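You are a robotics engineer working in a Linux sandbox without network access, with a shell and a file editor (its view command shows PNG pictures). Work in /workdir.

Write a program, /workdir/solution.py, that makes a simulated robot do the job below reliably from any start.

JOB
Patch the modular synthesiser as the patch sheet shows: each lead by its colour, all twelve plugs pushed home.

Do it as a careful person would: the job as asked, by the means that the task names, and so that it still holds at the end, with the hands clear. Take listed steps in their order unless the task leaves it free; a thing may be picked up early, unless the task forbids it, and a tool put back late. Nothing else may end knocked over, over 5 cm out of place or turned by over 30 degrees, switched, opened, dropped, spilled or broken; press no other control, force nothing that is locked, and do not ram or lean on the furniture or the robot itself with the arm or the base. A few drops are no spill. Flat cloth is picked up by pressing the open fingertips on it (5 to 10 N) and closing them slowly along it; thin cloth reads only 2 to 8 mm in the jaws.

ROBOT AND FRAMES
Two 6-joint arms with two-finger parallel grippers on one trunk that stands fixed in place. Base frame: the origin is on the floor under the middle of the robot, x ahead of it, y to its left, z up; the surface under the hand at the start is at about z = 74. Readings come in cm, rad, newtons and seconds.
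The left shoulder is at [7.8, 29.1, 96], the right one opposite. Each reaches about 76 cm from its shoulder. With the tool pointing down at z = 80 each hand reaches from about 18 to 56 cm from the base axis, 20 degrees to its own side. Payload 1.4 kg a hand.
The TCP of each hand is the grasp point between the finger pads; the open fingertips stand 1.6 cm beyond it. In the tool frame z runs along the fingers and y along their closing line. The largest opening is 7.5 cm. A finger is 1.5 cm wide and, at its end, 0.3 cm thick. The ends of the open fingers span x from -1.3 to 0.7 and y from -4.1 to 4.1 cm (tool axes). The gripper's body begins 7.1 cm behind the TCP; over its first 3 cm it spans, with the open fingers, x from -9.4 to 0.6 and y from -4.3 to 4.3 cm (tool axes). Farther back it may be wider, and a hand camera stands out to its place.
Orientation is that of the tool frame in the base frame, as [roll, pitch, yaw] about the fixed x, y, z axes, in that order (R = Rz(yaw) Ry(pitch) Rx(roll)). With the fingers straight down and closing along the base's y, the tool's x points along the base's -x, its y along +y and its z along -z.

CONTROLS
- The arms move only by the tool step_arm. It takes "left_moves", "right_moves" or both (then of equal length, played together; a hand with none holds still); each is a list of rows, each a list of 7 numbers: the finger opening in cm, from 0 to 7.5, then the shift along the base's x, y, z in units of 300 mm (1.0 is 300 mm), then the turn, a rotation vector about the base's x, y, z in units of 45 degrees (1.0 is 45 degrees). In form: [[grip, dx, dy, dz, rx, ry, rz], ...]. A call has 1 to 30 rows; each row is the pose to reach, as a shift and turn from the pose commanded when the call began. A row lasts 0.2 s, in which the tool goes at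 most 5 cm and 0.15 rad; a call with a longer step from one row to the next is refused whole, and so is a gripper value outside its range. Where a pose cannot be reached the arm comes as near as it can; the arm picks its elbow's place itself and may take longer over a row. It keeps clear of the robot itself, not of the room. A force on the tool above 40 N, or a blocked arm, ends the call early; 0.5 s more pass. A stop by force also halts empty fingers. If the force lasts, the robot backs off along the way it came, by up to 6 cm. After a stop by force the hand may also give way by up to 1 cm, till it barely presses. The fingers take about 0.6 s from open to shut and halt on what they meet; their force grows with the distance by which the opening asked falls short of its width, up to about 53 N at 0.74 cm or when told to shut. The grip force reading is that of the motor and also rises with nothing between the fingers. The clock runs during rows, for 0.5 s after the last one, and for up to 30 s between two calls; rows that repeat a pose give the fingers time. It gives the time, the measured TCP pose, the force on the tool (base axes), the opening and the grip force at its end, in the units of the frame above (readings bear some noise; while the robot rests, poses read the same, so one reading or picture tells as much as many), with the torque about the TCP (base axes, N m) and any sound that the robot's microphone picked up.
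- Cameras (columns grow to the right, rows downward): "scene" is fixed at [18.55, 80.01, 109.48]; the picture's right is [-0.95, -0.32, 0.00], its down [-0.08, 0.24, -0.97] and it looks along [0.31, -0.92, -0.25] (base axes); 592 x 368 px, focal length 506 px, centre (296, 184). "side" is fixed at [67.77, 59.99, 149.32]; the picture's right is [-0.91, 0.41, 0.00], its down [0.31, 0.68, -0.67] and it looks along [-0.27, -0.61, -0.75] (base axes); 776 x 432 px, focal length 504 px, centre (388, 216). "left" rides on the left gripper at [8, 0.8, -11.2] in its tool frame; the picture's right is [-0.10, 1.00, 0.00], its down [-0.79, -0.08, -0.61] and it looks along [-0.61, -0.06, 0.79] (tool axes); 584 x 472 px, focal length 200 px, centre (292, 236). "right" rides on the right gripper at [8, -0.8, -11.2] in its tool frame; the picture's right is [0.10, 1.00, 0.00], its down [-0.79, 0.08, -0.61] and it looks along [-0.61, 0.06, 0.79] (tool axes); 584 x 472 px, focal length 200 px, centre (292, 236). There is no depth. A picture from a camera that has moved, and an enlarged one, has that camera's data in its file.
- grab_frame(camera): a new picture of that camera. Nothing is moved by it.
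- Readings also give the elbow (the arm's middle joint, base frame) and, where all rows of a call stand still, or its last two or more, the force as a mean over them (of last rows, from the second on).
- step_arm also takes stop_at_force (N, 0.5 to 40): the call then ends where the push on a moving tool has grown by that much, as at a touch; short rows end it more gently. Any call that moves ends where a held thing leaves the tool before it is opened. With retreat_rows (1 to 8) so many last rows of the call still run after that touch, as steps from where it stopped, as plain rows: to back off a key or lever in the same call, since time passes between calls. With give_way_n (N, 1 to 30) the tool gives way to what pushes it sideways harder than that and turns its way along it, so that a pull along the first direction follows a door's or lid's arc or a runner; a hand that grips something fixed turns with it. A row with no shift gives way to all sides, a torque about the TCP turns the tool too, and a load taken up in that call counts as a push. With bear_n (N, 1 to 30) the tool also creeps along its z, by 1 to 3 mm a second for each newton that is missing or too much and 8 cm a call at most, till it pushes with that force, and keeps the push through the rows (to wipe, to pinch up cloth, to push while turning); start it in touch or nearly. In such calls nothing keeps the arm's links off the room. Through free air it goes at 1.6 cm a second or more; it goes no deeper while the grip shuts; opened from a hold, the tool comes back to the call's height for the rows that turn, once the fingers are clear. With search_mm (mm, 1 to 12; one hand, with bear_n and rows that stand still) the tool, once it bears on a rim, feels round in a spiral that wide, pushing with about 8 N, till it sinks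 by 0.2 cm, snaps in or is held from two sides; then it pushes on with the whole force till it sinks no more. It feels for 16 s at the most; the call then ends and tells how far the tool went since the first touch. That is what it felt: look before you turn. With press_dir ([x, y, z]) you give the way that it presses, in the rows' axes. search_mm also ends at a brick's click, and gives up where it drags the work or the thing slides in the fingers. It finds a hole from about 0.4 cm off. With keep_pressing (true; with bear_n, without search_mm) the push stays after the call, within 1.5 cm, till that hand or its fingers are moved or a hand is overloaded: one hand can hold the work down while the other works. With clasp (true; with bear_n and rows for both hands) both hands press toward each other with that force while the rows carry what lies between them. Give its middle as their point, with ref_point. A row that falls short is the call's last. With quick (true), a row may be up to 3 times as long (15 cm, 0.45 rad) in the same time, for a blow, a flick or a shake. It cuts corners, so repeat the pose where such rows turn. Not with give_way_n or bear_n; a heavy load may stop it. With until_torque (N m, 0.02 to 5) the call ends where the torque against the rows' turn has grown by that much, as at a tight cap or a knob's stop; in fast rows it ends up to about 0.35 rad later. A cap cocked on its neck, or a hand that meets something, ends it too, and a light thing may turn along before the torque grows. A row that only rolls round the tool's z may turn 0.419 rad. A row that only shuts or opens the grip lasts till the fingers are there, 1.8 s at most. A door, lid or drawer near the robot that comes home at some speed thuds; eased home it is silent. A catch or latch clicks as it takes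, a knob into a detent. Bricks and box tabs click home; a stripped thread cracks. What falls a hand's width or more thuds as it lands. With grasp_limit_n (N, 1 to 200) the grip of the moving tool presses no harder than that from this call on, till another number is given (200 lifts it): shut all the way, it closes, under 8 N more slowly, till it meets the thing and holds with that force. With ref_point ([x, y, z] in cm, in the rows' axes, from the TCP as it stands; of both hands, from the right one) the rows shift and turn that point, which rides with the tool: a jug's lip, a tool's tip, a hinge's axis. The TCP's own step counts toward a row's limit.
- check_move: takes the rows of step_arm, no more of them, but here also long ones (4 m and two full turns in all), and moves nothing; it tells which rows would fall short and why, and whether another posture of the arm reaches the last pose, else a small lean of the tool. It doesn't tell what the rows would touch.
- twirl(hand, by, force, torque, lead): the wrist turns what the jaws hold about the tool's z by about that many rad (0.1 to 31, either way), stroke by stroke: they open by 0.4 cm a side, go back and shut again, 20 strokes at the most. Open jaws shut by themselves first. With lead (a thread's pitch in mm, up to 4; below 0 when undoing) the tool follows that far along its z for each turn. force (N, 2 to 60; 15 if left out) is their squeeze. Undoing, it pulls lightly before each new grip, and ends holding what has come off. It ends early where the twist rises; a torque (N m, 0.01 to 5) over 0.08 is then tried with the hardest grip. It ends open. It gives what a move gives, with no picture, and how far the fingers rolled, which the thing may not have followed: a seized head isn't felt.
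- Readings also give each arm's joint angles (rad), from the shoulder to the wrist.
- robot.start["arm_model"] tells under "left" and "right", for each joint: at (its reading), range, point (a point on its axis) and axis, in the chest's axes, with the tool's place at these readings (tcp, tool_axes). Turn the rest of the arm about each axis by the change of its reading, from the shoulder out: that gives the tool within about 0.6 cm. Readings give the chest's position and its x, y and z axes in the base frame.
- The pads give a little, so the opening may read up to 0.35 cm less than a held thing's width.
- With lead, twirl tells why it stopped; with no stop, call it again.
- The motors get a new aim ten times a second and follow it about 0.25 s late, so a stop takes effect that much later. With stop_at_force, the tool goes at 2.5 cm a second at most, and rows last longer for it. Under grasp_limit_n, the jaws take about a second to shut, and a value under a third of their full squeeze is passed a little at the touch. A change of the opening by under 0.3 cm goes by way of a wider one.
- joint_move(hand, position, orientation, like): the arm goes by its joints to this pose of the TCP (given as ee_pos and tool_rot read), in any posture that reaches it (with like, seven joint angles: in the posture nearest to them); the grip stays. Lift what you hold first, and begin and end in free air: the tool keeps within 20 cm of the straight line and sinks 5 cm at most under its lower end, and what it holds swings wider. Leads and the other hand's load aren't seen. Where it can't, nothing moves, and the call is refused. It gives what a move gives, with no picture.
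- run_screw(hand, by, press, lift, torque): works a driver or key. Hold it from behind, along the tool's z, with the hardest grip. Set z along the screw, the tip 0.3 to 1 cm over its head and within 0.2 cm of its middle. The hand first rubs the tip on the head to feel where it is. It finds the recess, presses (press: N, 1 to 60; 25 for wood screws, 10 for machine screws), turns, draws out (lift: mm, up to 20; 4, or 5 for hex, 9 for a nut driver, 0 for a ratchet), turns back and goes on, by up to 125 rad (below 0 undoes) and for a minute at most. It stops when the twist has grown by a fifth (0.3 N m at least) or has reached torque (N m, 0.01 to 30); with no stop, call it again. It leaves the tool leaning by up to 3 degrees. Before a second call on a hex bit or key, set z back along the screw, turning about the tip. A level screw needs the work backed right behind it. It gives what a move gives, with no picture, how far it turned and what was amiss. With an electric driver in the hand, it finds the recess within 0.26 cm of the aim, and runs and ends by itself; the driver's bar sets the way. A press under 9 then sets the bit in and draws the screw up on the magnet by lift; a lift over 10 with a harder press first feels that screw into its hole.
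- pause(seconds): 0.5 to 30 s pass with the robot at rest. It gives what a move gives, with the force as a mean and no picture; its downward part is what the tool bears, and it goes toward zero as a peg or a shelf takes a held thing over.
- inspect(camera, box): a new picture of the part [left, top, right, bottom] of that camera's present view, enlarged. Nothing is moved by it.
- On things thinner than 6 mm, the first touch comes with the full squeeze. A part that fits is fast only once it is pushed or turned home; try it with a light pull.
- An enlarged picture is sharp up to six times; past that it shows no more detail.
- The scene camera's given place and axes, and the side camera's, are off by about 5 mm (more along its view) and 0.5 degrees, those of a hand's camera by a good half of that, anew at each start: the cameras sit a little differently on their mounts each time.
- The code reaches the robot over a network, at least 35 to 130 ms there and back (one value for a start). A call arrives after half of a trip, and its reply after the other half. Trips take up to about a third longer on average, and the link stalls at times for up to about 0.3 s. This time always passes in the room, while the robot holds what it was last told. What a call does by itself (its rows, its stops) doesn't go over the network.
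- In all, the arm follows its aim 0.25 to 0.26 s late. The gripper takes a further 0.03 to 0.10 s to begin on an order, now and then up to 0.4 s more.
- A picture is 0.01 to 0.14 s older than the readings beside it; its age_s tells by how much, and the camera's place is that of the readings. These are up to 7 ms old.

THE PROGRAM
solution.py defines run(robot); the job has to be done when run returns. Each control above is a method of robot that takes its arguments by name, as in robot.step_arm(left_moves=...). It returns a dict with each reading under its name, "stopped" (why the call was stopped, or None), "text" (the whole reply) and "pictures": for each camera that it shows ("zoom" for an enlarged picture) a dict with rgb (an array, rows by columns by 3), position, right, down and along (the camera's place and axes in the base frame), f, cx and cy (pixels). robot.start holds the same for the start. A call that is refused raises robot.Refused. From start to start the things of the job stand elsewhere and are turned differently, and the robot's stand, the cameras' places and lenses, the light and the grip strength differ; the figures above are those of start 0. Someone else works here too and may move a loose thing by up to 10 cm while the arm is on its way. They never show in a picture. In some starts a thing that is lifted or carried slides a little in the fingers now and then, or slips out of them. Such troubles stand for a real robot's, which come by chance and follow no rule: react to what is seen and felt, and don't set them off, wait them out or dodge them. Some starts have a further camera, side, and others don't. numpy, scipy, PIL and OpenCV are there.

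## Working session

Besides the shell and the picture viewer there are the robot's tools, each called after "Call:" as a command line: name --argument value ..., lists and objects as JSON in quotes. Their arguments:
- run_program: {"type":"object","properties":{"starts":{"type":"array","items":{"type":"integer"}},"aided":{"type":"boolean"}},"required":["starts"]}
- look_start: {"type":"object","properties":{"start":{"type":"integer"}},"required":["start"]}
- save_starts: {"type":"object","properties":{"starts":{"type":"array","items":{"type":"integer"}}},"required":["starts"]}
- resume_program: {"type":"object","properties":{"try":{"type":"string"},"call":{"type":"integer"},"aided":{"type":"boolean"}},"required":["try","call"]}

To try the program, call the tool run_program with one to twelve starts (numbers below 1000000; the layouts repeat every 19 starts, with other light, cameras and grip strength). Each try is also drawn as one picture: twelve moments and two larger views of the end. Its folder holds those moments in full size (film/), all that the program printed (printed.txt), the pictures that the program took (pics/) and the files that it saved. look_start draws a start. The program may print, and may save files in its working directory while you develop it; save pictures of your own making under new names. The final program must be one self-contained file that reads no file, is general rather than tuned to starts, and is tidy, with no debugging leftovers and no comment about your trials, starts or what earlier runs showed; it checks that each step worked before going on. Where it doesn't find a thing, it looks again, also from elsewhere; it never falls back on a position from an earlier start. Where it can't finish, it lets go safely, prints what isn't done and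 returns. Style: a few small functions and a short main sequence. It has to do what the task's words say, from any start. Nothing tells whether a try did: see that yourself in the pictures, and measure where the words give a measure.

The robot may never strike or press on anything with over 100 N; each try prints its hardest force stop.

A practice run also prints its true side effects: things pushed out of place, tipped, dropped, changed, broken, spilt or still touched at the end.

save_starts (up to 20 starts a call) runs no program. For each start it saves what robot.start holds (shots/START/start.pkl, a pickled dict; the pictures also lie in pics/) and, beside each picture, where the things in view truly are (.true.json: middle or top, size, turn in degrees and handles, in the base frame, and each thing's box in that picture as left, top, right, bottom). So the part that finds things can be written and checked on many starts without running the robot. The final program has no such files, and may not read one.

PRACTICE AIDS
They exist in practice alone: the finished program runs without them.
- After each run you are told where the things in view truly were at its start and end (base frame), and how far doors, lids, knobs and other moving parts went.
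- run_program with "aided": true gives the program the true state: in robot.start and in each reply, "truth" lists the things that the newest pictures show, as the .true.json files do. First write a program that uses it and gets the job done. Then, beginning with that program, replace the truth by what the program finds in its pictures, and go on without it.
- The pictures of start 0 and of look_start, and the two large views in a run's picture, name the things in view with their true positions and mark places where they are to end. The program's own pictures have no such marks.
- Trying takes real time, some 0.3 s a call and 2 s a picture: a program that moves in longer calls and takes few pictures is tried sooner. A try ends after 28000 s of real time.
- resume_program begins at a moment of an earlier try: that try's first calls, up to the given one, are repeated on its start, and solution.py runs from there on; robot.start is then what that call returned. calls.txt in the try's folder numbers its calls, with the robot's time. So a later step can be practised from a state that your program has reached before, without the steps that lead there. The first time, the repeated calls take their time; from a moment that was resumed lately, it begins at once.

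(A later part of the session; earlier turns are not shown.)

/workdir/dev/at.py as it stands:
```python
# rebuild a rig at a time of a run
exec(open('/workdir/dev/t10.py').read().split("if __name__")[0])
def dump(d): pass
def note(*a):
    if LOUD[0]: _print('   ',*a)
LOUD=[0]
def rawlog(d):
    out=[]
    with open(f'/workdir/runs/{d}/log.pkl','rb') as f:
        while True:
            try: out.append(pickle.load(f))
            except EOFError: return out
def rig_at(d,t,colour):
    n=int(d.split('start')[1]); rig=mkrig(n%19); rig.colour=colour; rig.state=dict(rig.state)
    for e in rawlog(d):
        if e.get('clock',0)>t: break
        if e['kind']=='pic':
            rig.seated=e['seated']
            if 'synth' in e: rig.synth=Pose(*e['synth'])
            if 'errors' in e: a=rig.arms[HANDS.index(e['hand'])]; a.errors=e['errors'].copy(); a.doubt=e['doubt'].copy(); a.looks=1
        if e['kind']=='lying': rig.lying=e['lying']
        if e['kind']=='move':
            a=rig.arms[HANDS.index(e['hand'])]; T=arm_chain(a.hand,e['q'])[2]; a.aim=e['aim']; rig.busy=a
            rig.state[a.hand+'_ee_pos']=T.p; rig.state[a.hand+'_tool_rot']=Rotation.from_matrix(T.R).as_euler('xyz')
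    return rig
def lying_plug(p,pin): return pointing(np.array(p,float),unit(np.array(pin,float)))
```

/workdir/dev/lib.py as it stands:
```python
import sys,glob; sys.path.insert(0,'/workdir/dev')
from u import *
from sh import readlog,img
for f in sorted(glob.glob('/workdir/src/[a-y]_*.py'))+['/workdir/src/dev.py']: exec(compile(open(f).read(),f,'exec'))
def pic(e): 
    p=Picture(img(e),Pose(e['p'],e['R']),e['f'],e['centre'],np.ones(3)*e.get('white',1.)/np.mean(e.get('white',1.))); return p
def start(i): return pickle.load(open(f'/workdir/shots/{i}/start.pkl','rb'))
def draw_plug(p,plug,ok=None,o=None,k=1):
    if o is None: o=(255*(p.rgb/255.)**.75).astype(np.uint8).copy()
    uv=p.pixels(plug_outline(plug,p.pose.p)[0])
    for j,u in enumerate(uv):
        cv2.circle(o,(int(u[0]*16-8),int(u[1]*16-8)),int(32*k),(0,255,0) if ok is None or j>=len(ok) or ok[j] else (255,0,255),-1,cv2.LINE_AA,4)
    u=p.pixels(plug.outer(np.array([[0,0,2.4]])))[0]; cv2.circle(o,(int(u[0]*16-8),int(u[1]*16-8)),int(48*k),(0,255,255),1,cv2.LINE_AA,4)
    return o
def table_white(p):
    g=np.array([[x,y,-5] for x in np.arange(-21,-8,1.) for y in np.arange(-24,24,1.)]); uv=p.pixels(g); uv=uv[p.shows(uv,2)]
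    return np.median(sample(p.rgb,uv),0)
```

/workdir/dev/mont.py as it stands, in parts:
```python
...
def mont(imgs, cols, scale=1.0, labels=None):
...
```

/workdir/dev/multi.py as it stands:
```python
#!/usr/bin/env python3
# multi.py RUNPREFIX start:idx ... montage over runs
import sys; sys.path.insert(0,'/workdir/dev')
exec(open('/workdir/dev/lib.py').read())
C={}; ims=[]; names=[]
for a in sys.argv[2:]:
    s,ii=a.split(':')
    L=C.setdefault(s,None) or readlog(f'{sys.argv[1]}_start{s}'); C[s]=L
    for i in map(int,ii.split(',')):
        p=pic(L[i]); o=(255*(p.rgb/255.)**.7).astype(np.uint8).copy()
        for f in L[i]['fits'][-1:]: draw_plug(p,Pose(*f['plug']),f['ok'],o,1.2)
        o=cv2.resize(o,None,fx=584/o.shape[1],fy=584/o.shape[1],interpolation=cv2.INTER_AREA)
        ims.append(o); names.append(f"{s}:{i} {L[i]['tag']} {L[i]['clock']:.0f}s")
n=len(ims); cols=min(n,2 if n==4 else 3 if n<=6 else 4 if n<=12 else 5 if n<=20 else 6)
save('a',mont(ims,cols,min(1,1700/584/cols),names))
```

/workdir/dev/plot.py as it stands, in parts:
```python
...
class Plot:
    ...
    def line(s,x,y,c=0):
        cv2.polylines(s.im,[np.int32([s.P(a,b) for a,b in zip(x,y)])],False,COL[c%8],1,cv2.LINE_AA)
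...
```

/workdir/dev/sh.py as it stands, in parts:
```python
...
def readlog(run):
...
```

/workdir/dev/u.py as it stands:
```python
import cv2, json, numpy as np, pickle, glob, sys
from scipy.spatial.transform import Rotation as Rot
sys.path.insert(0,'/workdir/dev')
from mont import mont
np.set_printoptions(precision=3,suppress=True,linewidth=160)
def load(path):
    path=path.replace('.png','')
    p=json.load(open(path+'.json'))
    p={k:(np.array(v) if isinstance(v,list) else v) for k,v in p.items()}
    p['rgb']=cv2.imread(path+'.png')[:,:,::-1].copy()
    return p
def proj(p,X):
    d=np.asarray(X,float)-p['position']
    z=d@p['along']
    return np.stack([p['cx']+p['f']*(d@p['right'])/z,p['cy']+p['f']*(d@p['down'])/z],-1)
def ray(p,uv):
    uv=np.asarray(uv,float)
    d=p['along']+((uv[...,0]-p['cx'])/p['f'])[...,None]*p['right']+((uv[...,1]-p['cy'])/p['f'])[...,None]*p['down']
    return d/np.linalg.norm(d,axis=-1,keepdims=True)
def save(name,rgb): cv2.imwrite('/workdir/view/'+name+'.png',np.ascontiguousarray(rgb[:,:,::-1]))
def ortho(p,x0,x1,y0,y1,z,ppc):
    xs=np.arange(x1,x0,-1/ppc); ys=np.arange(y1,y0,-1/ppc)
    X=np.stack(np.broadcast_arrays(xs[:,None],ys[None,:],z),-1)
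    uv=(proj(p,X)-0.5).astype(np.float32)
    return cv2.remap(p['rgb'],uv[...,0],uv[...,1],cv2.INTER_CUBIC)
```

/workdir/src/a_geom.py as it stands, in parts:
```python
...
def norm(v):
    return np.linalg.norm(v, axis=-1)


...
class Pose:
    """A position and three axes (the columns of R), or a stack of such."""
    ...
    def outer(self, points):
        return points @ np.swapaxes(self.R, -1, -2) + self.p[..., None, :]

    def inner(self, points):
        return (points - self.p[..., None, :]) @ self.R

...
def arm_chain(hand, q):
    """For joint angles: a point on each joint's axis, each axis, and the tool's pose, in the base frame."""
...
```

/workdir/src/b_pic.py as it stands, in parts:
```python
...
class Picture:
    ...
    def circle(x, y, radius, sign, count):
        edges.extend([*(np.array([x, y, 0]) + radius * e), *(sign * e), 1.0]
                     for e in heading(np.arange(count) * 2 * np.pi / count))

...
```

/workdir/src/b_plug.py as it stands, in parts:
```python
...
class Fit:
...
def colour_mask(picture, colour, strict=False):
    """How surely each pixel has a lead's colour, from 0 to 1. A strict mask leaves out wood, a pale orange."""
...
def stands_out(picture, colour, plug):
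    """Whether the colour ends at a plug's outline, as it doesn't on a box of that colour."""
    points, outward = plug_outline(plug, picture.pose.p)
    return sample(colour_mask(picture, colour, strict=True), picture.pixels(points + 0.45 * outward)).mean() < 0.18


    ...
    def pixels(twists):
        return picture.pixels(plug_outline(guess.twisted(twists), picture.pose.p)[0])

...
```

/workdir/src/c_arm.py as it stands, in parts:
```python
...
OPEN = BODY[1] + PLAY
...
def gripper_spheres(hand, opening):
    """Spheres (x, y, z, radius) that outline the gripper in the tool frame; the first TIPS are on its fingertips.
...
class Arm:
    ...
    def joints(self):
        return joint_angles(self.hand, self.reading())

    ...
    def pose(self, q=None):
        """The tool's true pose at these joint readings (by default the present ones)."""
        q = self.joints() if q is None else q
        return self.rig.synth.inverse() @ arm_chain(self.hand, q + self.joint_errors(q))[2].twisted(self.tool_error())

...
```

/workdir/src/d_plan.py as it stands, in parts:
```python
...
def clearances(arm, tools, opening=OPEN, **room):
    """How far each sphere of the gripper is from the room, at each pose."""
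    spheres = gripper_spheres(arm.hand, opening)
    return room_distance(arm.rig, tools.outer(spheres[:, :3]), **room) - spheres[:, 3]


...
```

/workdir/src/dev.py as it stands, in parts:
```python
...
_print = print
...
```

View /workdir/view/a.png

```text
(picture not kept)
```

```bash
cd /workdir; cat src/b_plug.py
```

```text
# ---------------------------------------------------------------- seeing plugs

# Where a plug's outline is looked at: six points on the front face, then a pair on the sides at each z.
OUTLINE_Z = np.repeat([0.75, 0.55, 0.35, 0.1, -0.15, -0.4, -0.7, -1.0, -1.4, -1.8, -2.0, -2.25, -2.7, -3.1], 2)
WHOLE = np.ones(6 + len(OUTLINE_Z), bool)
BESIDE_JAWS = np.r_[WHOLE[:6], abs(OUTLINE_Z + 0.5) > 0.8]


@dataclass
class Fit:
    """A plug's pose, the covariance of its twist, and how well each point of its outline fits, from 0 to 1."""
    plug: Pose
    covariance: np.ndarray
    fitting: np.ndarray

    def shows(self, points):
        return self.fitting.sum() >= points and self.fitting[:6].sum() >= 1.8

    def merit(self):
        """How well the outline fits, less for a loose plug that would point up, sink into the ground or float."""
        pin = self.plug.R[:, 2]
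        afloat = self.plug.p[2] - ground_under(self.plug.p) - resting_height(pin)
        return self.fitting.sum() - 10 * max(pin[2], 0) - min(max(-2 * afloat, afloat), 3)


def colour_mask(picture, colour, strict=False):
    """How surely each pixel has a lead's colour, from 0 to 1. A strict mask leaves out wood, a pale orange."""
    hue = LEADS[colour][0]
    hsv = cv2.cvtColor(blur(picture.rgb.astype(np.float32), 0.7) / np.float32(picture.white), cv2.COLOR_RGB2HSV)
    off = abs((hsv[..., 0] - hue + 180) % 360 - 180)
    saturation = hsv[..., 1] * np.interp(hsv[..., 2], (0, 25, 70, 160, 220), (0, 0.8, 0.92, 0.97, 1.3))
    ramp = (0.42, 0.62) if strict and colour == "orange" else (0.28, 0.5) if hue < 60 else (0.22, 0.42)
    mask = np.clip(((11 if hue < 60 else 22) - off) / 4 + 0.5, 0, 1) * np.float32(np.interp(saturation, ramp, (0, 1)))
    highlight = cv2.getStructuringElement(cv2.MORPH_ELLIPSE, (3 + 2 * int(min(picture.f, 1200) / 160),) * 2)
    return np.where(hsv[..., 2] > 110, cv2.morphologyEx(mask, cv2.MORPH_CLOSE, highlight), mask)


def plug_outline(plug, eye):
    """Points on plugs' outlines as seen from `eye`, and the outward way at each."""
    pin, view = plug.R[..., None, :, 2], unit(plug.p - eye)[..., None, :]
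    slant, across = dot(pin, view)[..., None], unit(np.cross(pin, view))
    away, ahead = np.cross(across, pin) * np.sign(slant), unit(pin - slant * view)
    sine, rounding = np.outer([0.52, 0.7, 0.86], [1, -1]).reshape(-1, 1), 0.12
    cosine = np.sqrt(1 - sine ** 2)
    face_out = unit(sine * abs(slant) * across + cosine * ahead)
    face = (FACE - rounding) * pin + (PLUG_RADIUS - rounding) * (sine * across - cosine * away) + rounding * face_out
    z = OUTLINE_Z[:, None]
    radius = np.interp(z, *PLUG_PROFILE)
    taper = (radius - np.interp(z - 0.01, *PLUG_PROFILE)) / 0.01
    cosine = np.minimum(taper * abs(slant) / np.sqrt(1.0001 - slant ** 2), 0.9)
    radial = np.resize([1, -1], z.shape) * np.sqrt(1 - cosine ** 2) * across + cosine * away
    return (plug.p[..., None, :] + np.concatenate([face, z * pin + radius * radial], -2),
            np.concatenate([face_out, unit(radial - taper * pin)], -2))


def outline_contrast(picture, mask, plugs, gap):
    """How much higher the mask is `gap` inside the plugs' outlines than outside, at each point of them."""
    points, outward = plug_outline(plugs, picture.pose.p)
    return sample(mask, picture.pixels(points - gap * outward)) - sample(mask, picture.pixels(points + gap * outward))


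def stands_out(picture, colour, plug):
    """Whether the colour ends at a plug's outline, as it doesn't on a box of that colour."""
    points, outward = plug_outline(plug, picture.pose.p)
    return sample(colour_mask(picture, colour, strict=True), picture.pixels(points + 0.45 * outward)).mean() < 0.18


def ground_under(points):
    return np.where(box_distance(points * [1, 1, 0], *CASE) < 0.5, 0, TABLE)


def resting_height(pins):
    """How high above the ground plugs rest with their pins pointing these ways."""
    sine = -pins[..., 2]
    cosine = np.sqrt(1.0001 - sine ** 2)
    return np.maximum(PLUG_RADIUS * cosine + 0.9 * abs(sine), 0.17 * cosine + (FACE + PIN_LENGTH) * sine)


def in_work_area(points):
    return ((points > [-32, -36, TABLE - 3]) & (points < [24, 36, 8])).all(-1)


def guess_plugs(picture, colour):
    """Rough poses of what may be plugs, the likeliest first. They are sought where the colour is thickest."""
    mask, eye = colour_mask(picture, colour, strict=True), picture.pose.p
    thickness = blur(cv2.distanceTransform(np.uint8(mask > 0.6), cv2.DIST_L2, 5), 1.0)
    peaks = (thickness > picture.f / 170) & (thickness >= cv2.dilate(thickness, np.ones((9, 9), np.uint8)))
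    pins = unit(heading(np.arange(24) * np.pi / 12) - np.array([0, 0.4, 1, 2.5])[:, None, None] * Z).reshape(-1, 3)
    soft, found = blur(mask, max(0.6, picture.f / 300)), []
    for ray, half_width in zip(picture.rays(np.argwhere(peaks)[:, ::-1] + 0.5), thickness[peaks]):
        by_size = PLUG_RADIUS * picture.f / (half_width + 0.7)
        depths = (np.array([[TABLE], [0]]) + resting_height(pins) - eye[2]) / min(ray[2], -1e-3)
        depths = np.vstack([depths, by_size + 0 * depths[0]])[..., None] + np.zeros(3)
        places = eye + depths[..., None] * ray + np.array([-0.3, 0.2, 0.7])[:, None] * pins[:, None]
        some = in_work_area(places) & (abs(np.log(np.maximum(depths, 1) / by_size)) < 0.4)
        if some.any():
            plugs = pointing(places[some], np.broadcast_to(pins[:, None], places.shape)[some])
            contrast = outline_contrast(picture, soft, plugs, 0.22)
            parts = np.stack([part.mean(1) for part in np.split(contrast, [6, 22], 1)])
            afloat = abs(plugs.p[:, 2] - ground_under(plugs.p) - resting_height(plugs.R[..., 2]))
            end_on = abs(plugs.R[..., 2] @ unit(ray)) > 0.88
            scores = (parts.sum(0) + parts.min(0)) / 4 - 0.03 * afloat - end_on
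            found.append((scores.max(), plugs[np.argmax(scores)]))
    guesses = []
    for score, plug in sorted(found, key=lambda item: -item[0]):
        if score > 0.42 and all(norm(np.cross(plug.p - other.p, unit(plug.p - eye))) > 2 for other in guesses):
            guesses.append(plug)
            plug.score = score  # DEV
            note('guess %s %.2f' % (colour, score), plug.p, plug.R[:, 2])  # DEV
    return guesses


def snap_outline(picture, mask, guess, prior, visible, twist):
    """Draw a plug's outline, from `twist` of a guess on, to the edges of the masked colour."""
    smooth, scale = blur(picture.rgb.astype(np.float32), 0.8), picture.scale(guess.p)
    slop = 0.5 + 0.02 * scale

    def pixels(twists):
        return picture.pixels(plug_outline(guess.twisted(twists), picture.pose.p)[0])

    for reach in np.maximum(2, np.round(np.array([0.3, 0.15, 0.07, 0.04]) * scale)):
        points, outward = plug_outline(guess.twisted(twist), picture.pose.p)
        inward = unit(picture.pixels(points - 0.01 * outward) - picture.pixels(points))
        found, rise = nearest_edge(smooth, picture.pixels(points), inward, reach, mask)
        usable = visible & (rise > 3) & picture.shows(found, 3)
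        twist, covariance, errors = robust_fit(lambda t: dot(pixels(t) - found, inward), twist, prior,
                                               usable * 0.15, max(slop, reach / 4))
    return Fit(guess.twisted(twist), covariance, usable * np.exp(-0.5 * (errors / slop) ** 2))


def fit_plug(picture, colour, guess, prior, visible=WHOLE):
    """Fit a plug's outline near a guess whose twist has the covariance `prior`."""
    mask, scale, inverse = colour_mask(picture, colour), picture.scale(guess.p), np.linalg.inv(prior)

    def score(twists, sigma):
        contrast = outline_contrast(picture, blur(mask, max(sigma * scale, 0.7)), guess.twisted(twists), 1.3 * sigma)
        return contrast @ np.where(visible, 1, 0.3) + contrast[:, :6].sum(1) - 0.2 * dot(twists @ inverse, twists)

    fit = snap_outline(picture, mask, guess, prior, visible, random_search(score, prior, np.geomspace(0.2, 0.07, 5)))
    fitlog(picture, colour, guess, prior, fit)  # DEV
    return fit


def fit_loose_plug(picture, colour, guess, doubt, earlier=None):
    """Fit a plug at whichever slant to the view suits best.

    One that lies flat, within `doubt` of the ground, is preferred, and so is one that points as it did `earlier`.
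    """
    eye, mask = picture.pose.p, colour_mask(picture, colour)
    first = fit_plug(picture, colour, guess, spread(0.2, 0.3, 1.5, guess.p - eye))
    view, pin = unit(first.plug.p - eye), first.plug.R[:, 2]
    ahead, face = unit(pin - (pin @ view) * view), first.plug.p + FACE * pin
    fits = [(0, first)]
    for slant in np.radians([-50, -22, 22, 50]):
        pin = np.cos(slant) * ahead + np.sin(slant) * view
        fit = snap_outline(picture, mask, pointing(face - FACE * pin, pin), spread(0.25, 0.3, 2, view), WHOLE, np.zeros(6))
        fits.append((0, fit))
    if earlier and earlier.R[:, 2] @ pin > 0:
        same = pointing(face - FACE * earlier.R[:, 2], earlier.R[:, 2])
        fits.append((1.5, snap_outline(picture, mask, same, spread(0.04, 0.3, 2, view), WHOLE, np.zeros(6))))
    for ground in (TABLE, 0):
        pin = unit(ahead - ahead[2] / min(view[2], -0.05) * view)
        flat = pointing(face + (ground + PLUG_RADIUS - face[2]) / min(view[2], -0.05) * view - FACE * pin, pin)
        if norm(flat.p - first.plug.p) < 6 and ground_under(flat.p) == ground:
            fit = snap_outline(picture, mask, flat, np.diag([0.015, 0.015, 0.3, 2, 2, doubt]) ** 2, WHOLE, np.zeros(6))
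            fits.append((4 - abs(fit.plug.R[2, 2]) / 0.05 - abs(fit.plug.p[2] - flat.p[2]) / (2 * doubt), fit))
    note('   starts', ' '.join('%.0f(%.2f,%.1f)' % (m + f.merit(), f.plug.R[2, 2], f.plug.p[2]) for m, f in fits))  # DEV
    best = max(fits, key=lambda item: item[0] + item[1].merit())[1]
    fitlog(picture, colour, guess, None, best)  # DEV
    return best


def spread(angle, shift, depth=0.0, view=Z):
    """A twist's covariance: `angle` and `shift` every way, and `depth` more along `view`."""
    covariance = np.diag([angle] * 3 + [shift] * 3) ** 2
    covariance[3:, 3:] += depth ** 2 * np.outer(unit(view), unit(view))
    return covariance


def held_spread(tool, plug):
    """The covariance of a held plug's twist: it may have slid and turned between the jaws, but hardly across them."""
    closing = tool.R[:, 1]
    covariance = spread(0.025, 0.25, 0.25, plug.R[:, 2])
    covariance[:3, :3] += 0.13 ** 2 * np.outer(closing, closing)
    return covariance


def fit_held_plug(picture, colour, tool, plug):
    """Fit a held plug as it was taken and as its cable may have turned it since, and keep the better fit."""
    guesses = (plug.twisted(np.r_[angle * tool.R[:, 1], 0, 0, 0]) for angle in (0.03, 0.22))
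    fits = (fit_plug(picture, colour, guess, held_spread(tool, plug), BESIDE_JAWS) for guess in guesses)
    return max(fits, key=lambda fit: fit.fitting.sum() + fit.fitting[:6].sum())
```

```bash
cd /workdir; awk '$1>=268 && $1<=283' runs/024_start213/notes.txt | grep -e ' fit ' -e starts -e best -e guess -e ' pic ' -e panel| sed 's/  */ /g' | cut -c1-170; cat > dev/t103.py <<'EOF'
exec(open('/workdir/dev/at.py').read())
L=readlog('024_start213'); ims=[]
for i in (56,58,61,71):
    p=pic(L[i]); _print(i,p.white,p.pose.p,p.f)
    o=draw_plug(p,Pose(*L[i]['fits'][-1]['plug']),L[i]['fits'][-1]['ok'],k=.7); ims.append(o)
    m=np.dstack([colour_mask(p,'orange'),colour_mask(p,'orange',True),colour_mask(p,'orange',True)]); ims.append(np.uint8(255*m))
save('a',mont(ims,4,.72,None))
EOF
python3 dev/t103.py
```

```text
 268.9 pic 55 right real 542
 268.9 panel 294 460 167 180 doubt 1.3 [-0.27 -0.01 0.15] [-0.26 0.13 0.13]
 268.9 guess orange 0.61 [ -6.64 -21.14 -4.4 ] [-0.26 0.97 0. ]
 268.9 guess orange 0.60 [ 2.66 -15.45 2.03] [ 0.61 0.35 -0.71]
 268.9 guess orange 0.53 [ -0.41 -21.05 1.32] [-0.18 -0.68 -0.71]
 268.9 pic 56 right real 544
 268.9 guess orange 0.91 [ -6.64 -20.89 -4.4 ] [-0.26 0.97 0. ]
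 268.9 fit orange 1.6 14.1 [ -6.47 -21.07 -4.63] [-0.24 0.97 0.03]
 268.9 starts 13(0.03,-4.6) 1(0.49,-8.0) 12(-0.34,-6.4) 13(-0.83,-6.3) 7(-0.92,-6.9) 22(-0.00,-4.4)
 268.9 best orange 4.6 18.6 [ -6.59 -20.76 -4.37] [-0.24 0.97 -0. ]
 275.4 pic 57 right real 553
 275.4 panel 65 72 40 56 doubt 4.2 [-0.07 0. -0.02] [-0.06 0.3 0.29]
 275.4 pic 58 right real 554
 275.4 guess orange 0.86 [ -6.76 -20.78 -4.4 ] [-0.26 0.97 0. ]
 275.4 fit orange 3.0 15.4 [ -6.44 -21.2 -6.58] [-0.24 0.96 -0.14]
 275.4 starts 12(-0.14,-6.6) 3(0.32,-7.8) 13(-0.13,-8.0) 10(-0.61,-7.9) 8(-0.79,-8.1) 14(-0.00,-7.5) 19(-0.00,-4.3)
 275.4 best orange 3.0 15.7 [ -6.64 -20.79 -4.34] [-0.22 0.97 -0. ]
 275.4 fit orange 4.8 17.3 [ -6.29 -21.46 -7.93] [-0.21 0.94 -0.28]
 275.4 starts 14(-0.28,-7.9) 5(0.46,-8.1) 13(-0.01,-8.5) 10(-0.53,-8.5) 11(-0.67,-8.1) 12(-0.01,-9.0) 17(-0.00,-4.4)
 275.4 best orange 3.9 13.6 [ -6.65 -20.79 -4.36] [-0.23 0.97 -0. ]
 275.4 pic 59 side trouble real 556
 281.9 pic 60 right real 560
 281.9 panel 317 474 180 194 doubt 1.7 [-0.35 0.07 -0.03] [-0.06 -0.07 -0.08]
 281.9 guess orange 0.53 [ -6.61 -20.98 -4.4 ] [-0.26 0.97 0. ]
 281.9 pic 61 right real 562
 281.9 guess orange 0.78 [ -6.32 -21.29 -5.22] [-0.26 0.97 0. ]
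 281.9 fit orange 3.5 14.4 [ -6.01 -21.76 -5.88] [-0.27 0.96 -0.07]
 281.9 starts 11(-0.07,-5.9) -0(0.29,-7.5) 15(-0.23,-6.4) 16(-0.80,-7.1) 15(-0.85,-6.3) 18(0.00,-4.4)
 281.9 best orange 2.0 14.5 [ -6.53 -21.09 -4.44] [-0.28 0.96 0. ]
 281.9 fit orange 2.9 17.3 [ -6.05 -21.7 -5.62] [-0.28 0.96 0.01]
 281.9 starts 14(0.01,-5.6) 15(-0.02,-6.0) 15(-0.20,-6.8) 13(-0.83,-7.0) 13(-0.91,-5.8) 16(0.00,-4.4)
 281.9 best orange 2.0 12.2 [ -6.55 -21.06 -4.42] [-0.28 0.96 0. ]
56 [1.14 1.02 0.84] [-16.46  -5.49  28.66] 1193.9
58 [1.14 1.02 0.84] [ -9.17 -16.54  12.43] 918.1
61 [1.14 1.02 0.84] [-19.76  -2.64  28.64] 1197.0
71 [1.14 1.02 0.84] [-12.28 -14.79  12.01] 1008.6
```

View /workdir/view/a.png

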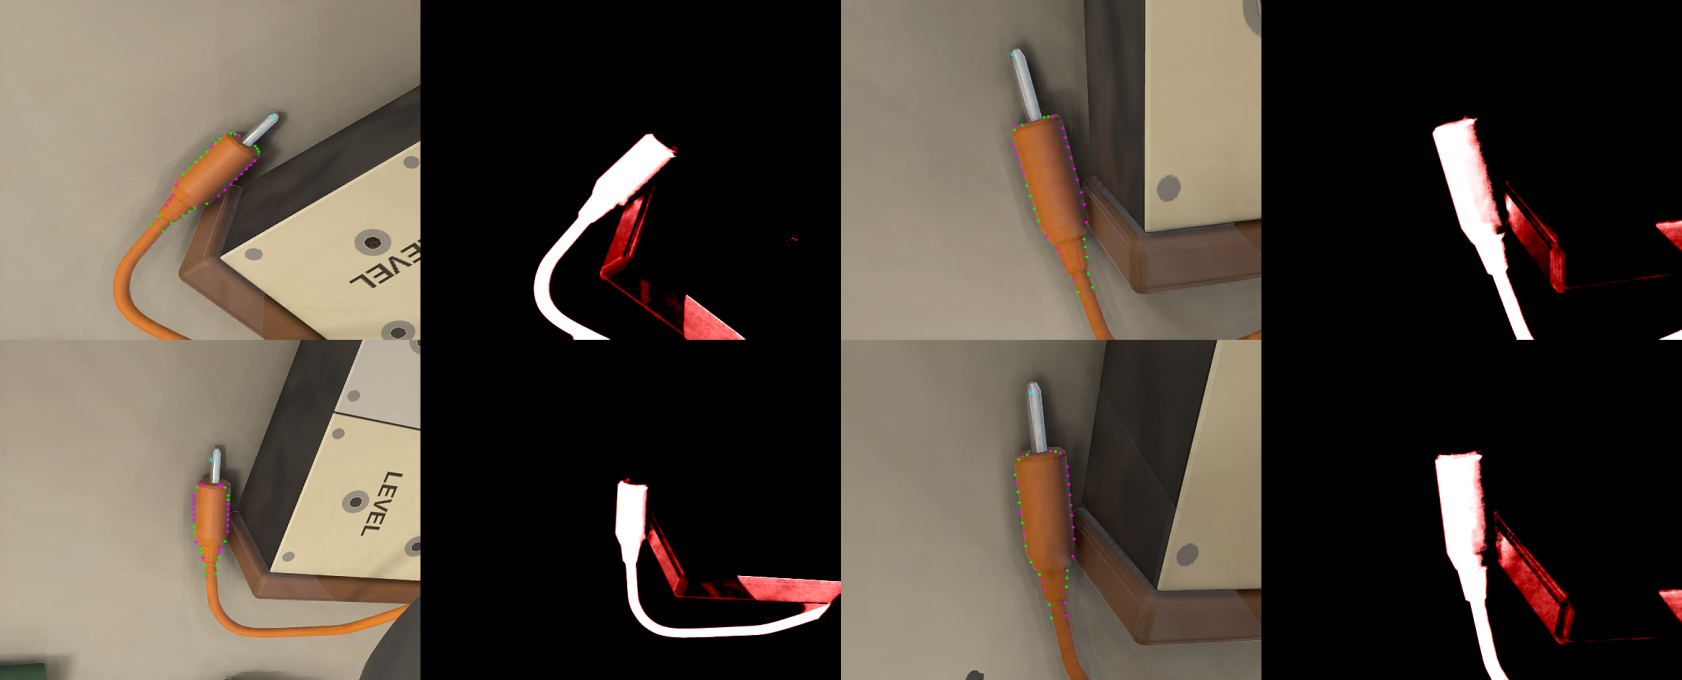

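```bash
cd /workdir; cat dev/sh.py | sed -n 1,40p; cat > dev/t104.py <<'EOF'
exec(open('/workdir/dev/at.py').read())
import re
ims=[];names=[]
for d in sorted(glob.glob('runs/02[34]_start*')):
    d=d[5:]; L=readlog(d); n=-1; k=0
    for l in open(f'runs/{d}/notes.txt'):
        b=l[7:]
        if b.startswith('pic '): n=int(b.split()[1]); k=0
        if b.startswith('  best'):
            w=b.split(); face,tot=float(w[2]),float(w[3]); e=L[n]; F=[f for f in e['fits'] if f['prior'] is None][k]; k+=1
            if 10<=tot<17 and face>=1.0 or (tot>=17 and face<1.8):
                p=pic(e); plug=Pose(*F['plug'])
                if not stands_out(p,w[1],plug): continue
                sy=Pose(*e['synth']); T=[sy.inner(np.array([t['centre']]))[0] for t in e['truth'] or [] if t['name']==w[1]+' plug']
                err=min((norm(t-plug.p) for t in T),default=-1)
                o=draw_plug(p,plug,F['ok'],k=1.5); ims.append(cv2.resize(o,(292,236),interpolation=cv2.INTER_AREA)); names.append('%s:%d %.1f %.0f e%.1f'%(d[-3:],n,face,tot,err))
_print(len(ims)); pickle.dump((ims,names),open('/tmp/w.pkl','wb'))
order=np.argsort([-float(n.split()[2]) for n in names])[:54]
save('a',mont([ims[i] for i in order],9,.68,[names[i] for i in order]))
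EOF
python3 dev/t104.py
```

```text
#!/usr/bin/env python3
# sh.py run [idx...|tag]  montage of logged pictures, with fits drawn
import sys; sys.path.insert(0,'/workdir/dev')
from u import *
def readall(run):
    L=[]
    with open(sorted(glob.glob(f'/workdir/runs/{run}/log.pkl') or glob.glob(f'/workdir/runs/{run}*/log.pkl'))[-1],'rb') as f:
        while True:
            try: L.append(pickle.load(f))
            except (EOFError,pickle.UnpicklingError): break
    return L
def readlog(run):
    P=[]
    for e in readall(run):
        k=e.get('kind','pic')
        if k=='pic': e['fits']=[]; P.append(e)
        elif k=='re': P[e['n']].update(tag=e['tag'] or P[e['n']]['tag'],p0=P[e['n']]['p'],R0=P[e['n']]['R'],p=e['p'],R=e['R'],white=e['white'])
        elif k=='fit':
            n=e['n']
            while P[n]['f']!=e['f']: n-=1
            P[n]['fits'].append(e)
    return P
def img(e): return cv2.imdecode(e['rgb'],1)
if __name__=='__main__':
    __name__='x'; exec(open('/workdir/dev/lib.py').read())
    L=readlog(sys.argv[1]); idx=[]
    for a in sys.argv[2:]:
        if not a[0].isdigit(): idx+=[i for i,e in enumerate(L) if e['tag']==a]
        elif '-' in a: x,y=a.split('-'); idx+=range(int(x),min(len(L),int(y)+1))
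        else: idx.append(int(a))
    idx=sorted(idx) or range(len(L)); n=len(idx); cols=min(n,2 if n==4 else 3 if n<=6 else 4 if n<=12 else 5 if n<=20 else 6 if n<=30 else 8)
    ims=[]
    for i in idx:
        p=pic(L[i]); o=(255*(p.rgb/255.)**.75).astype(np.uint8).copy()
        for f in L[i]['fits'][-1:] if len({f['colour'] for f in L[i]['fits']})==1 and len(L[i]['fits'])<4 else L[i]['fits']: draw_plug(p,Pose(*f['plug']),f['ok'],o,1 if n<7 else 1.5)
        ims.append(cv2.resize(o,None,fx=584/o.shape[1],fy=584/o.shape[1],interpolation=cv2.INTER_AREA))
    save('a',mont(ims,cols,min(1,1700/584/cols),[f"{i} {L[i]['tag']} {L[i]['clock']:.0f}s" for i in idx]))
177
```

View /workdir/view/a.png

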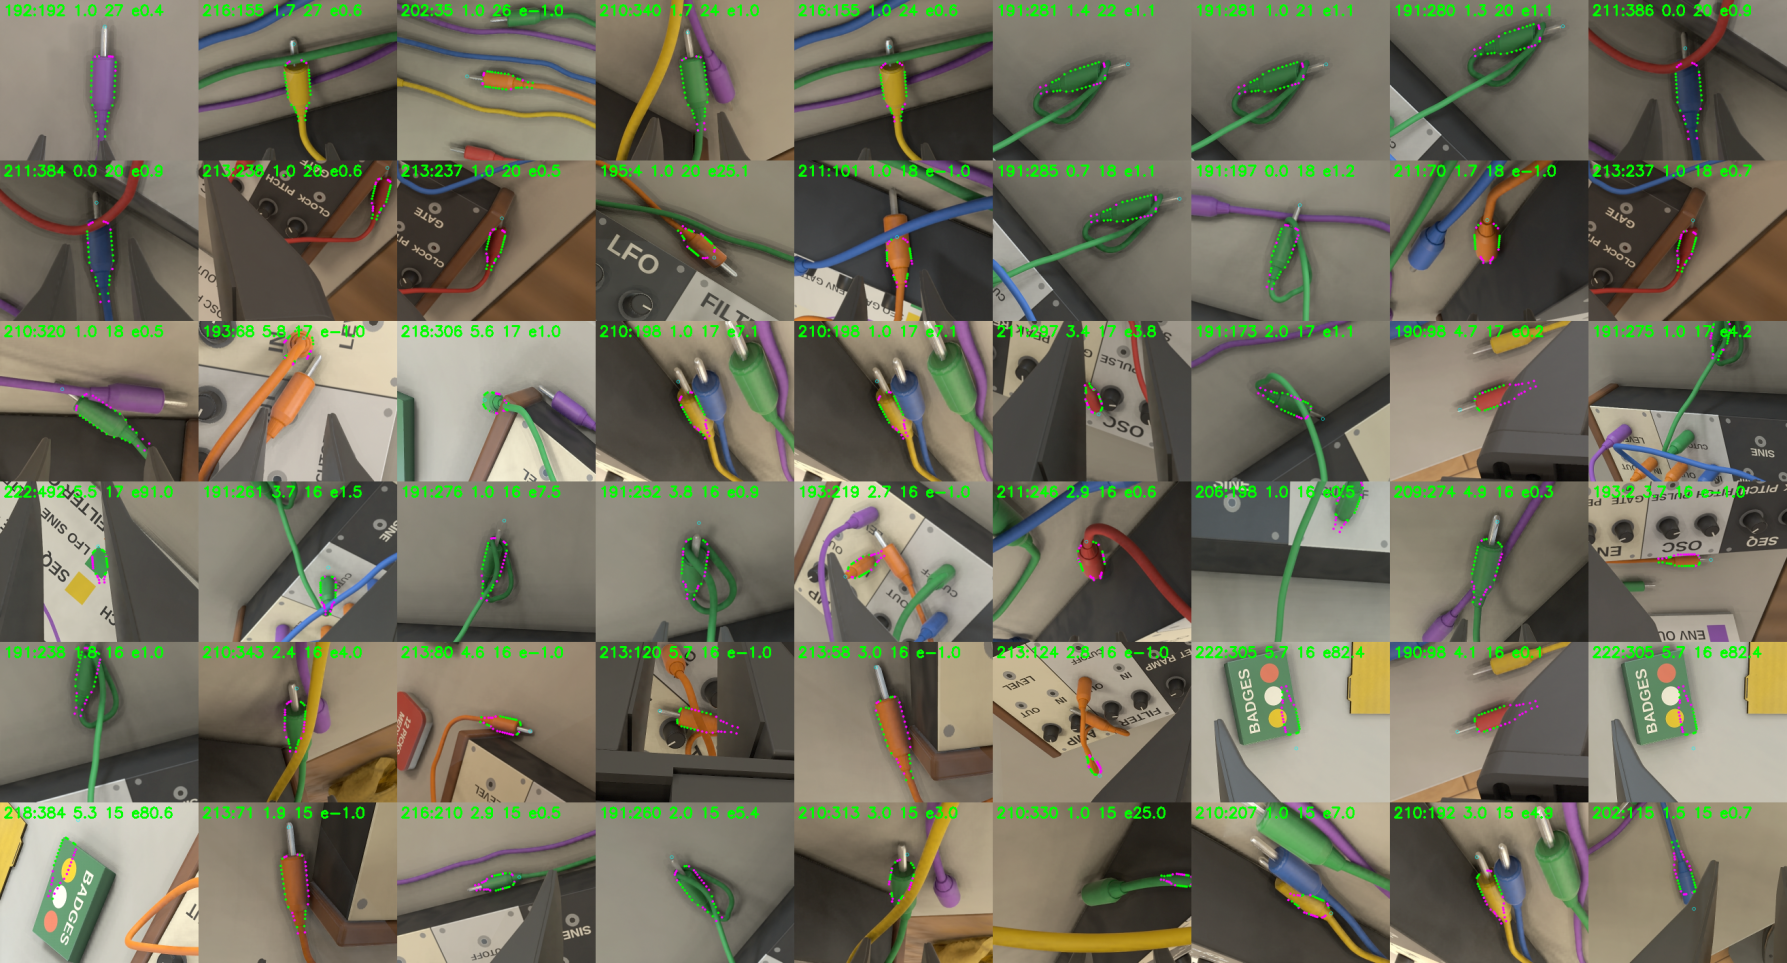

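```bash
cd /workdir; cat > dev/t105.py <<'EOF'
exec(open('/workdir/dev/at.py').read())
L=readlog('024_start225'); ims=[]
for i in (92,93):
    p=pic(L[i]); o=p.rgb.copy(); T=Pose(*L[i]['tool']); _print(T.p,T.R[:,2],T.R[:,0])
    for x in (-17,-21,-24):
        uv=np.int32(p.pixels(np.array([[x,-25,-5],[x,23,-5.]]))); cv2.line(o,tuple(map(int,uv[0])),tuple(map(int,uv[1])),(0,255,255),1)
    for u in p.pixels(T.outer(gripper_spheres('left',OPEN)[:,:3])): cv2.circle(o,(int(u[0]),int(u[1])),2,(255,0,255),-1)
    ims.append(o)
save('a',mont(ims,2,1.1,None))
for e in rawlog('024_start225'):
    if e['kind']=='move' and 372<e['clock']<389: _print(e['clock'],e['n'],e['aim'],e['q'],e['width'])
EOF
python3 dev/t105.py
```

```text
[-16.85  19.3    4.05] [-0.01  0.59 -0.81] [-0.09  0.8   0.59]
[-16.72  21.68   1.32] [-0.06  0.68 -0.73] [-0.03  0.73  0.68]
373.0 15 [-0.42  0.4   0.84  1.05  0.17  0.23] [-0.41  0.42  0.83  1.05  0.17  0.23] 1.07
376.0 11 [-0.37  0.54  1.26  1.32  0.21  0.27] [-0.38  0.56  1.24  1.32  0.21  0.26] 1.07
378.6 10 [-0.23  0.75  1.77  1.28  0.29  0.38] [-0.24  0.73  1.76  1.29  0.29  0.37] 1.07
380.2 4 [-0.2   0.91  1.81  1.16  0.31  0.41] [-0.2   0.89  1.81  1.16  0.31  0.4 ] 1.07
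381.4 3 [-0.2   0.98  1.78  1.11  0.32  0.41] [-0.2   0.94  1.79  1.17  0.31  0.41] 1.07
382.2 1 [-0.2   0.98  1.78  1.11  0.32  0.41] [-0.2   0.94  1.79  1.17  0.31  0.41] 1.07
383.2 2 [-0.2   0.98  1.78  1.11  0.32  0.4 ] [-0.2   0.94  1.78  1.17  0.31  0.41] 1.07
384.1 1 [-0.2   0.98  1.78  1.11  0.32  0.4 ] [-0.2   0.94  1.79  1.17  0.31  0.41] 1.07
386.2 1 [-0.2   0.97  1.78  1.14  0.32  0.4 ] [-0.2   0.94  1.78  1.18  0.31  0.41] 2.15
387.8 5 [-0.2   0.78  1.8   1.32  0.32  0.4 ] [-0.2   0.87  1.76  1.28  0.31  0.41] 2.15
388.6 1 [-0.2   0.78  1.8   1.32  0.32  0.4 ] [-0.2   0.87  1.76  1.28  0.31  0.41] 2.15
```

View /workdir/view/a.png

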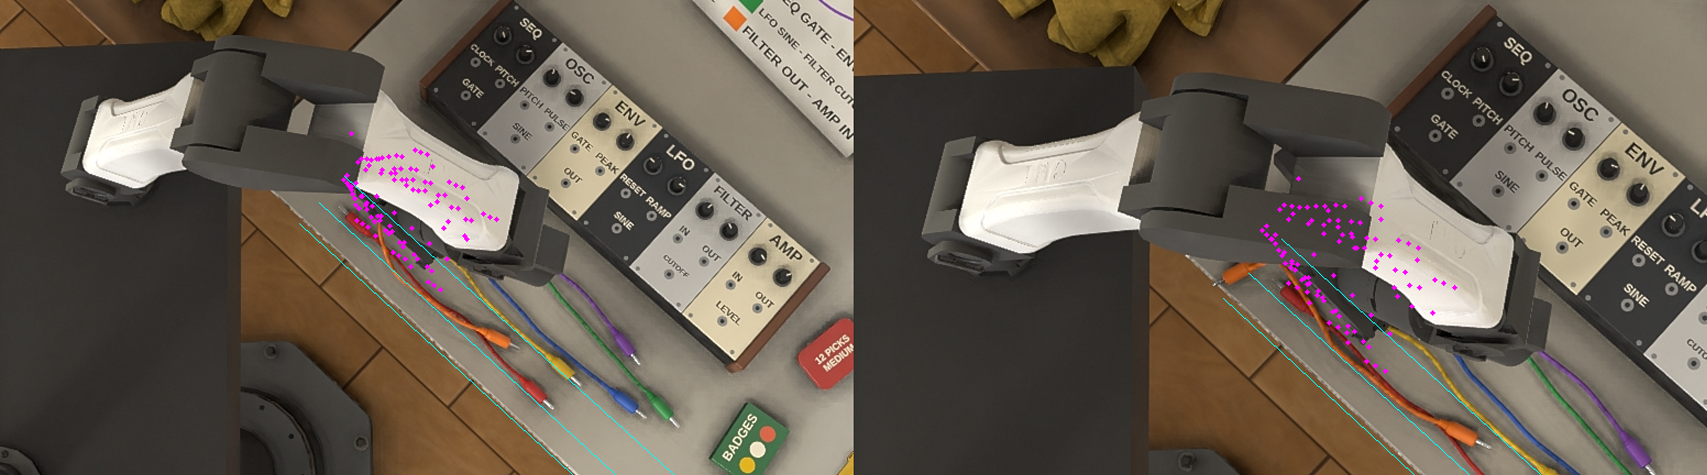

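```bash
cd /workdir; awk '$1>=718 && $1<=728' runs/024_start210/notes.txt | grep -e settle -e lag -e rest -e width | sed 's/  */ /g' | cut -c1-150; cat > dev/t106.py <<'EOF'
exec(open('/workdir/dev/at.py').read())
L=readlog('024_start210'); rig=rig_at('024_start210',727.3,'yellow'); a=rig.arms[0]
T=Pose(*L[147]['tool']); S_=gripper_spheres('left',OPEN); g=clearances(a,T[None])[0]; k=np.argsort(g)[:4]
_print(a.joints(),T.p,T.R[:,2],T.R[:,0]); _print(g[k],S_[k],T.outer(S_[k,:3]),rig.seated)
pts,ax,_=arm_chain('left',a.joints()); _print(rig.synth.inner(pts))
EOF
python3 dev/t106.py; python3 dev/multi.py 024 210:145,146,148,144
```

```text
 718.4 lag [-4. -1.6 2.5 -1.8 1. -5.1] [-0.6, -0.4, 0.7]
 720.5 lag [-3.6 1.3 2.4 -5.7 2.1 -2.7] [-0.7, 2.1, 7.7]
 720.5 rest [-13.6 3.2 11.2 -24.42 11.81 -11.77]
 721.3 lag [-3.6 1.3 2.4 -5.7 2.1 -2.7] [-2.0, 3.4, 6.3]
 721.3 settle 0 [-0.15 -0.26 -0.51] [ 0.61 -0.58 -0.23]
 722.3 lag [-3.3 1.2 2.7 -5.5 2. -2.2] [-1.1, 4.4, 9.3]
 722.3 rest [-11.46 0.64 13.41 -23.48 10.66 -8.16]
 723.1 lag [-3.4 1.2 2.7 -5.5 2. -2.3] [-1.6, 3.7, 9.2]
 723.1 settle 1 [-0.17 -0.21 -0.44] [ 0.52 -0.57 -0.31]
 724.1 lag [-2.4 1.6 1.9 -3.2 0.5 -0.7] [-2.0, 4.5, 11.0]
 724.1 settle 2 [-0.23 -0.19 -0.3 ] [-0.15 0.08 -0.46]
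 726.3 lag [ -3.4 4.7 3.5 -12.6 2.2 -0.7] [-4.2, 7.4, 18.6]
 726.3 settle P [-0.35 -0.37 -1.56] [-0.36 -0.01 -0.54]
 727.2 lag [-1. 4.9 3.4 -4.7 2.7 -0.1] [-3.3, 5.6, 18.2]
 727.2 width 0.02 [-1.13 0.42 -1.42]
[-0.21  0.79  1.7   0.7  -0.36 -0.98] [-12.08  18.37  -1.91] [-0.2  -0.3  -0.93] [-0.71 -0.61  0.35]
[-0.53  0.22  0.56  0.94] [[-6.32 -2.63 -3.6   0.  ]
 [-7.46 -3.03 -4.8   0.  ]
 [-4.57 -2.63 -3.6   0.  ]
 [-5.42 -3.03 -4.8   0.  ]] [[-5.11 21.43 -0.53]
 [-3.8  22.2   0.22]
 [-6.36 20.35  0.08]
 [-5.24 20.95  0.94]] {'AMP IN': 'orange', 'FILTER OUT': 'orange', 'SEQ PITCH': 'red', 'OSC PITCH': 'red', 'ENV GATE': 'yellow'}
[[-43.36  38.4   17.  ]
 [-41.46  37.76  17.  ]
 [-23.63  31.73  35.51]
 [ -5.15  25.49  19.52]
 [ -5.58  25.63  12.13]
 [ -5.58  25.63  12.13]]
```

View /workdir/view/a.png

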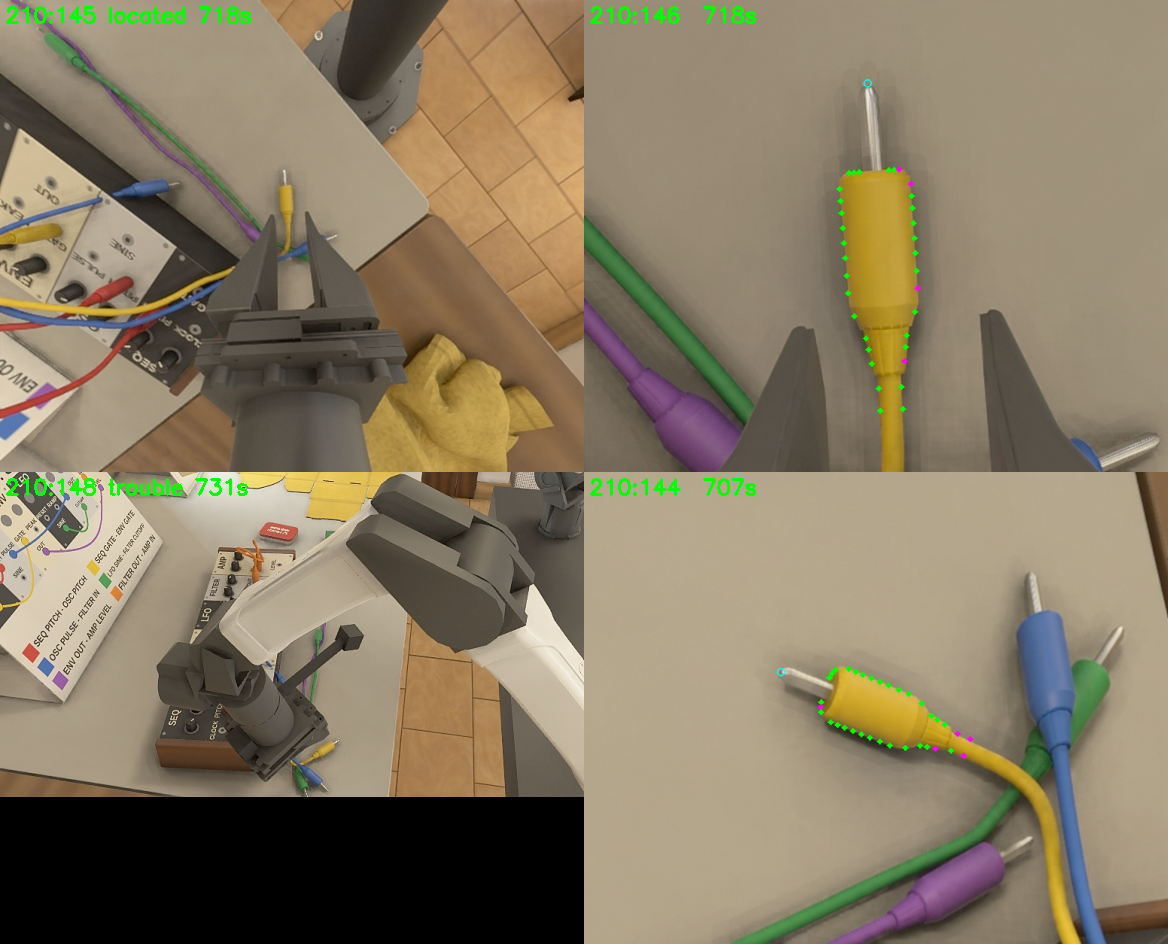

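```bash
cd /workdir; for d in runs/0{19,20,21,22,23,24}_start*; do n=${d##*start}; l=$((n%19)); case $l in 2|7|13|16) echo "== $d ($l)"; awk '/=====/{on=($0~/plug_in orange 1/)} on&&/ choice /{if(!c++)print} !/ choice /{c=0}' $d/notes.txt | sed -e 's/  */ /g' -e 's/aside.*fault[0-9.]*//' | cut -c1-110; grep -A0 "found orange" $d/notes.txt | awk '{print}' | tail -1 | sed 's/  */ /g';; esac; done 2>/dev/null
```

```text
== runs/019_start78 (2)
 56.9 found orange [-10.19 20.21 -4.4 ] [-0.09 1. -0. ]
== runs/019_start83 (7)
 51.0 found orange [-12.77 7.13 -4.4 ] [0.06 1. 0. ]
== runs/019_start89 (13)
 55.7 found orange [-17.11 6.96 -4.4 ] [-0.36 0.93 -0. ]
== runs/020_start102 (7)
 137.0 choice 3.1 l phi106 tilt0 skew0 e0.60  m4.8 None [-14.78 -20.42 -4.34]
 141.8 choice 6.5 l phi53 tilt0 skew0 e0.75  m6.5 AMP IN [-14.78 -20.27 -3.88]
 137.0 found orange [-14.78 -20.42 -4.34] [-0.97 0.26 0. ]
== runs/020_start97 (2)
 153.3 choice 2.8 l phi68 tilt-37 skew0 e0.60  m1.6 FILTER OUT [ -6.34 -10.53 -3.67]
 218.4 choice 7.4 l phi48 tilt0 skew0 e0.75  m6.4 FILTER OUT [-13.13 -11.69 9. ]
 232.9 choice -2.2 l phi116 tilt0 skew0 e0.61  m4.8 None [ -9.82 -10.76 -4.36]
 237.2 choice 8.2 l phi44 tilt-2 skew0 e0.75  m6.5 FILTER OUT [ -9.58 -10.77 -3.86]
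 240.2 choice 5.5 l phi68 tilt-17 skew0 e0.60  m5.4 FILTER OUT [ -9.78 -10.72 -3.74]
 232.9 found orange [ -9.82 -10.76 -4.36] [-0.74 -0.67 0. ]
== runs/021_start108 (13)
 387.6 found orange [-18.52 19.58 -4.38] [-0.69 0.72 0. ]
== runs/021_start111 (16)
 192.5 choice -0.5 l phi113 tilt0 skew0 e0.75  m4.9 None [-14.26 -17.99 -3.99]
 218.4 choice 6.5 l phi68 tilt-15 skew0 e0.74  m5.6 AMP IN [-15.98 -12.47 -3.76]
 218.4 found orange [-15.98 -12.47 -3.76] [-0.8 0.45 -0.39]
== runs/021_start116 (2)
 247.9 choice 3.2 l phi126 tilt0 skew0 e0.64  m4.8 None [-12.96 -15.78 -4.36]
 258.8 choice 6.2 l phi68 tilt7 skew0 e0.64  m5.9 AMP IN [-13. -15.58 -4.05]
 247.9 found orange [-12.96 -15.78 -4.36] [-0.78 0.63 -0. ]
== runs/021_start135 (2)
 148.5 choice 2.3 l phi95 tilt0 skew0 e0.75  m4.9 None [-11.16 -16.58 -2.73]
 154.0 choice 5.9 l phi66 tilt0 skew0 e0.75  m6.2 AMP IN [-11.22 -16.61 -3.24]
 148.5 found orange [-11.16 -16.58 -2.73] [-0.74 0.66 -0.13]
```

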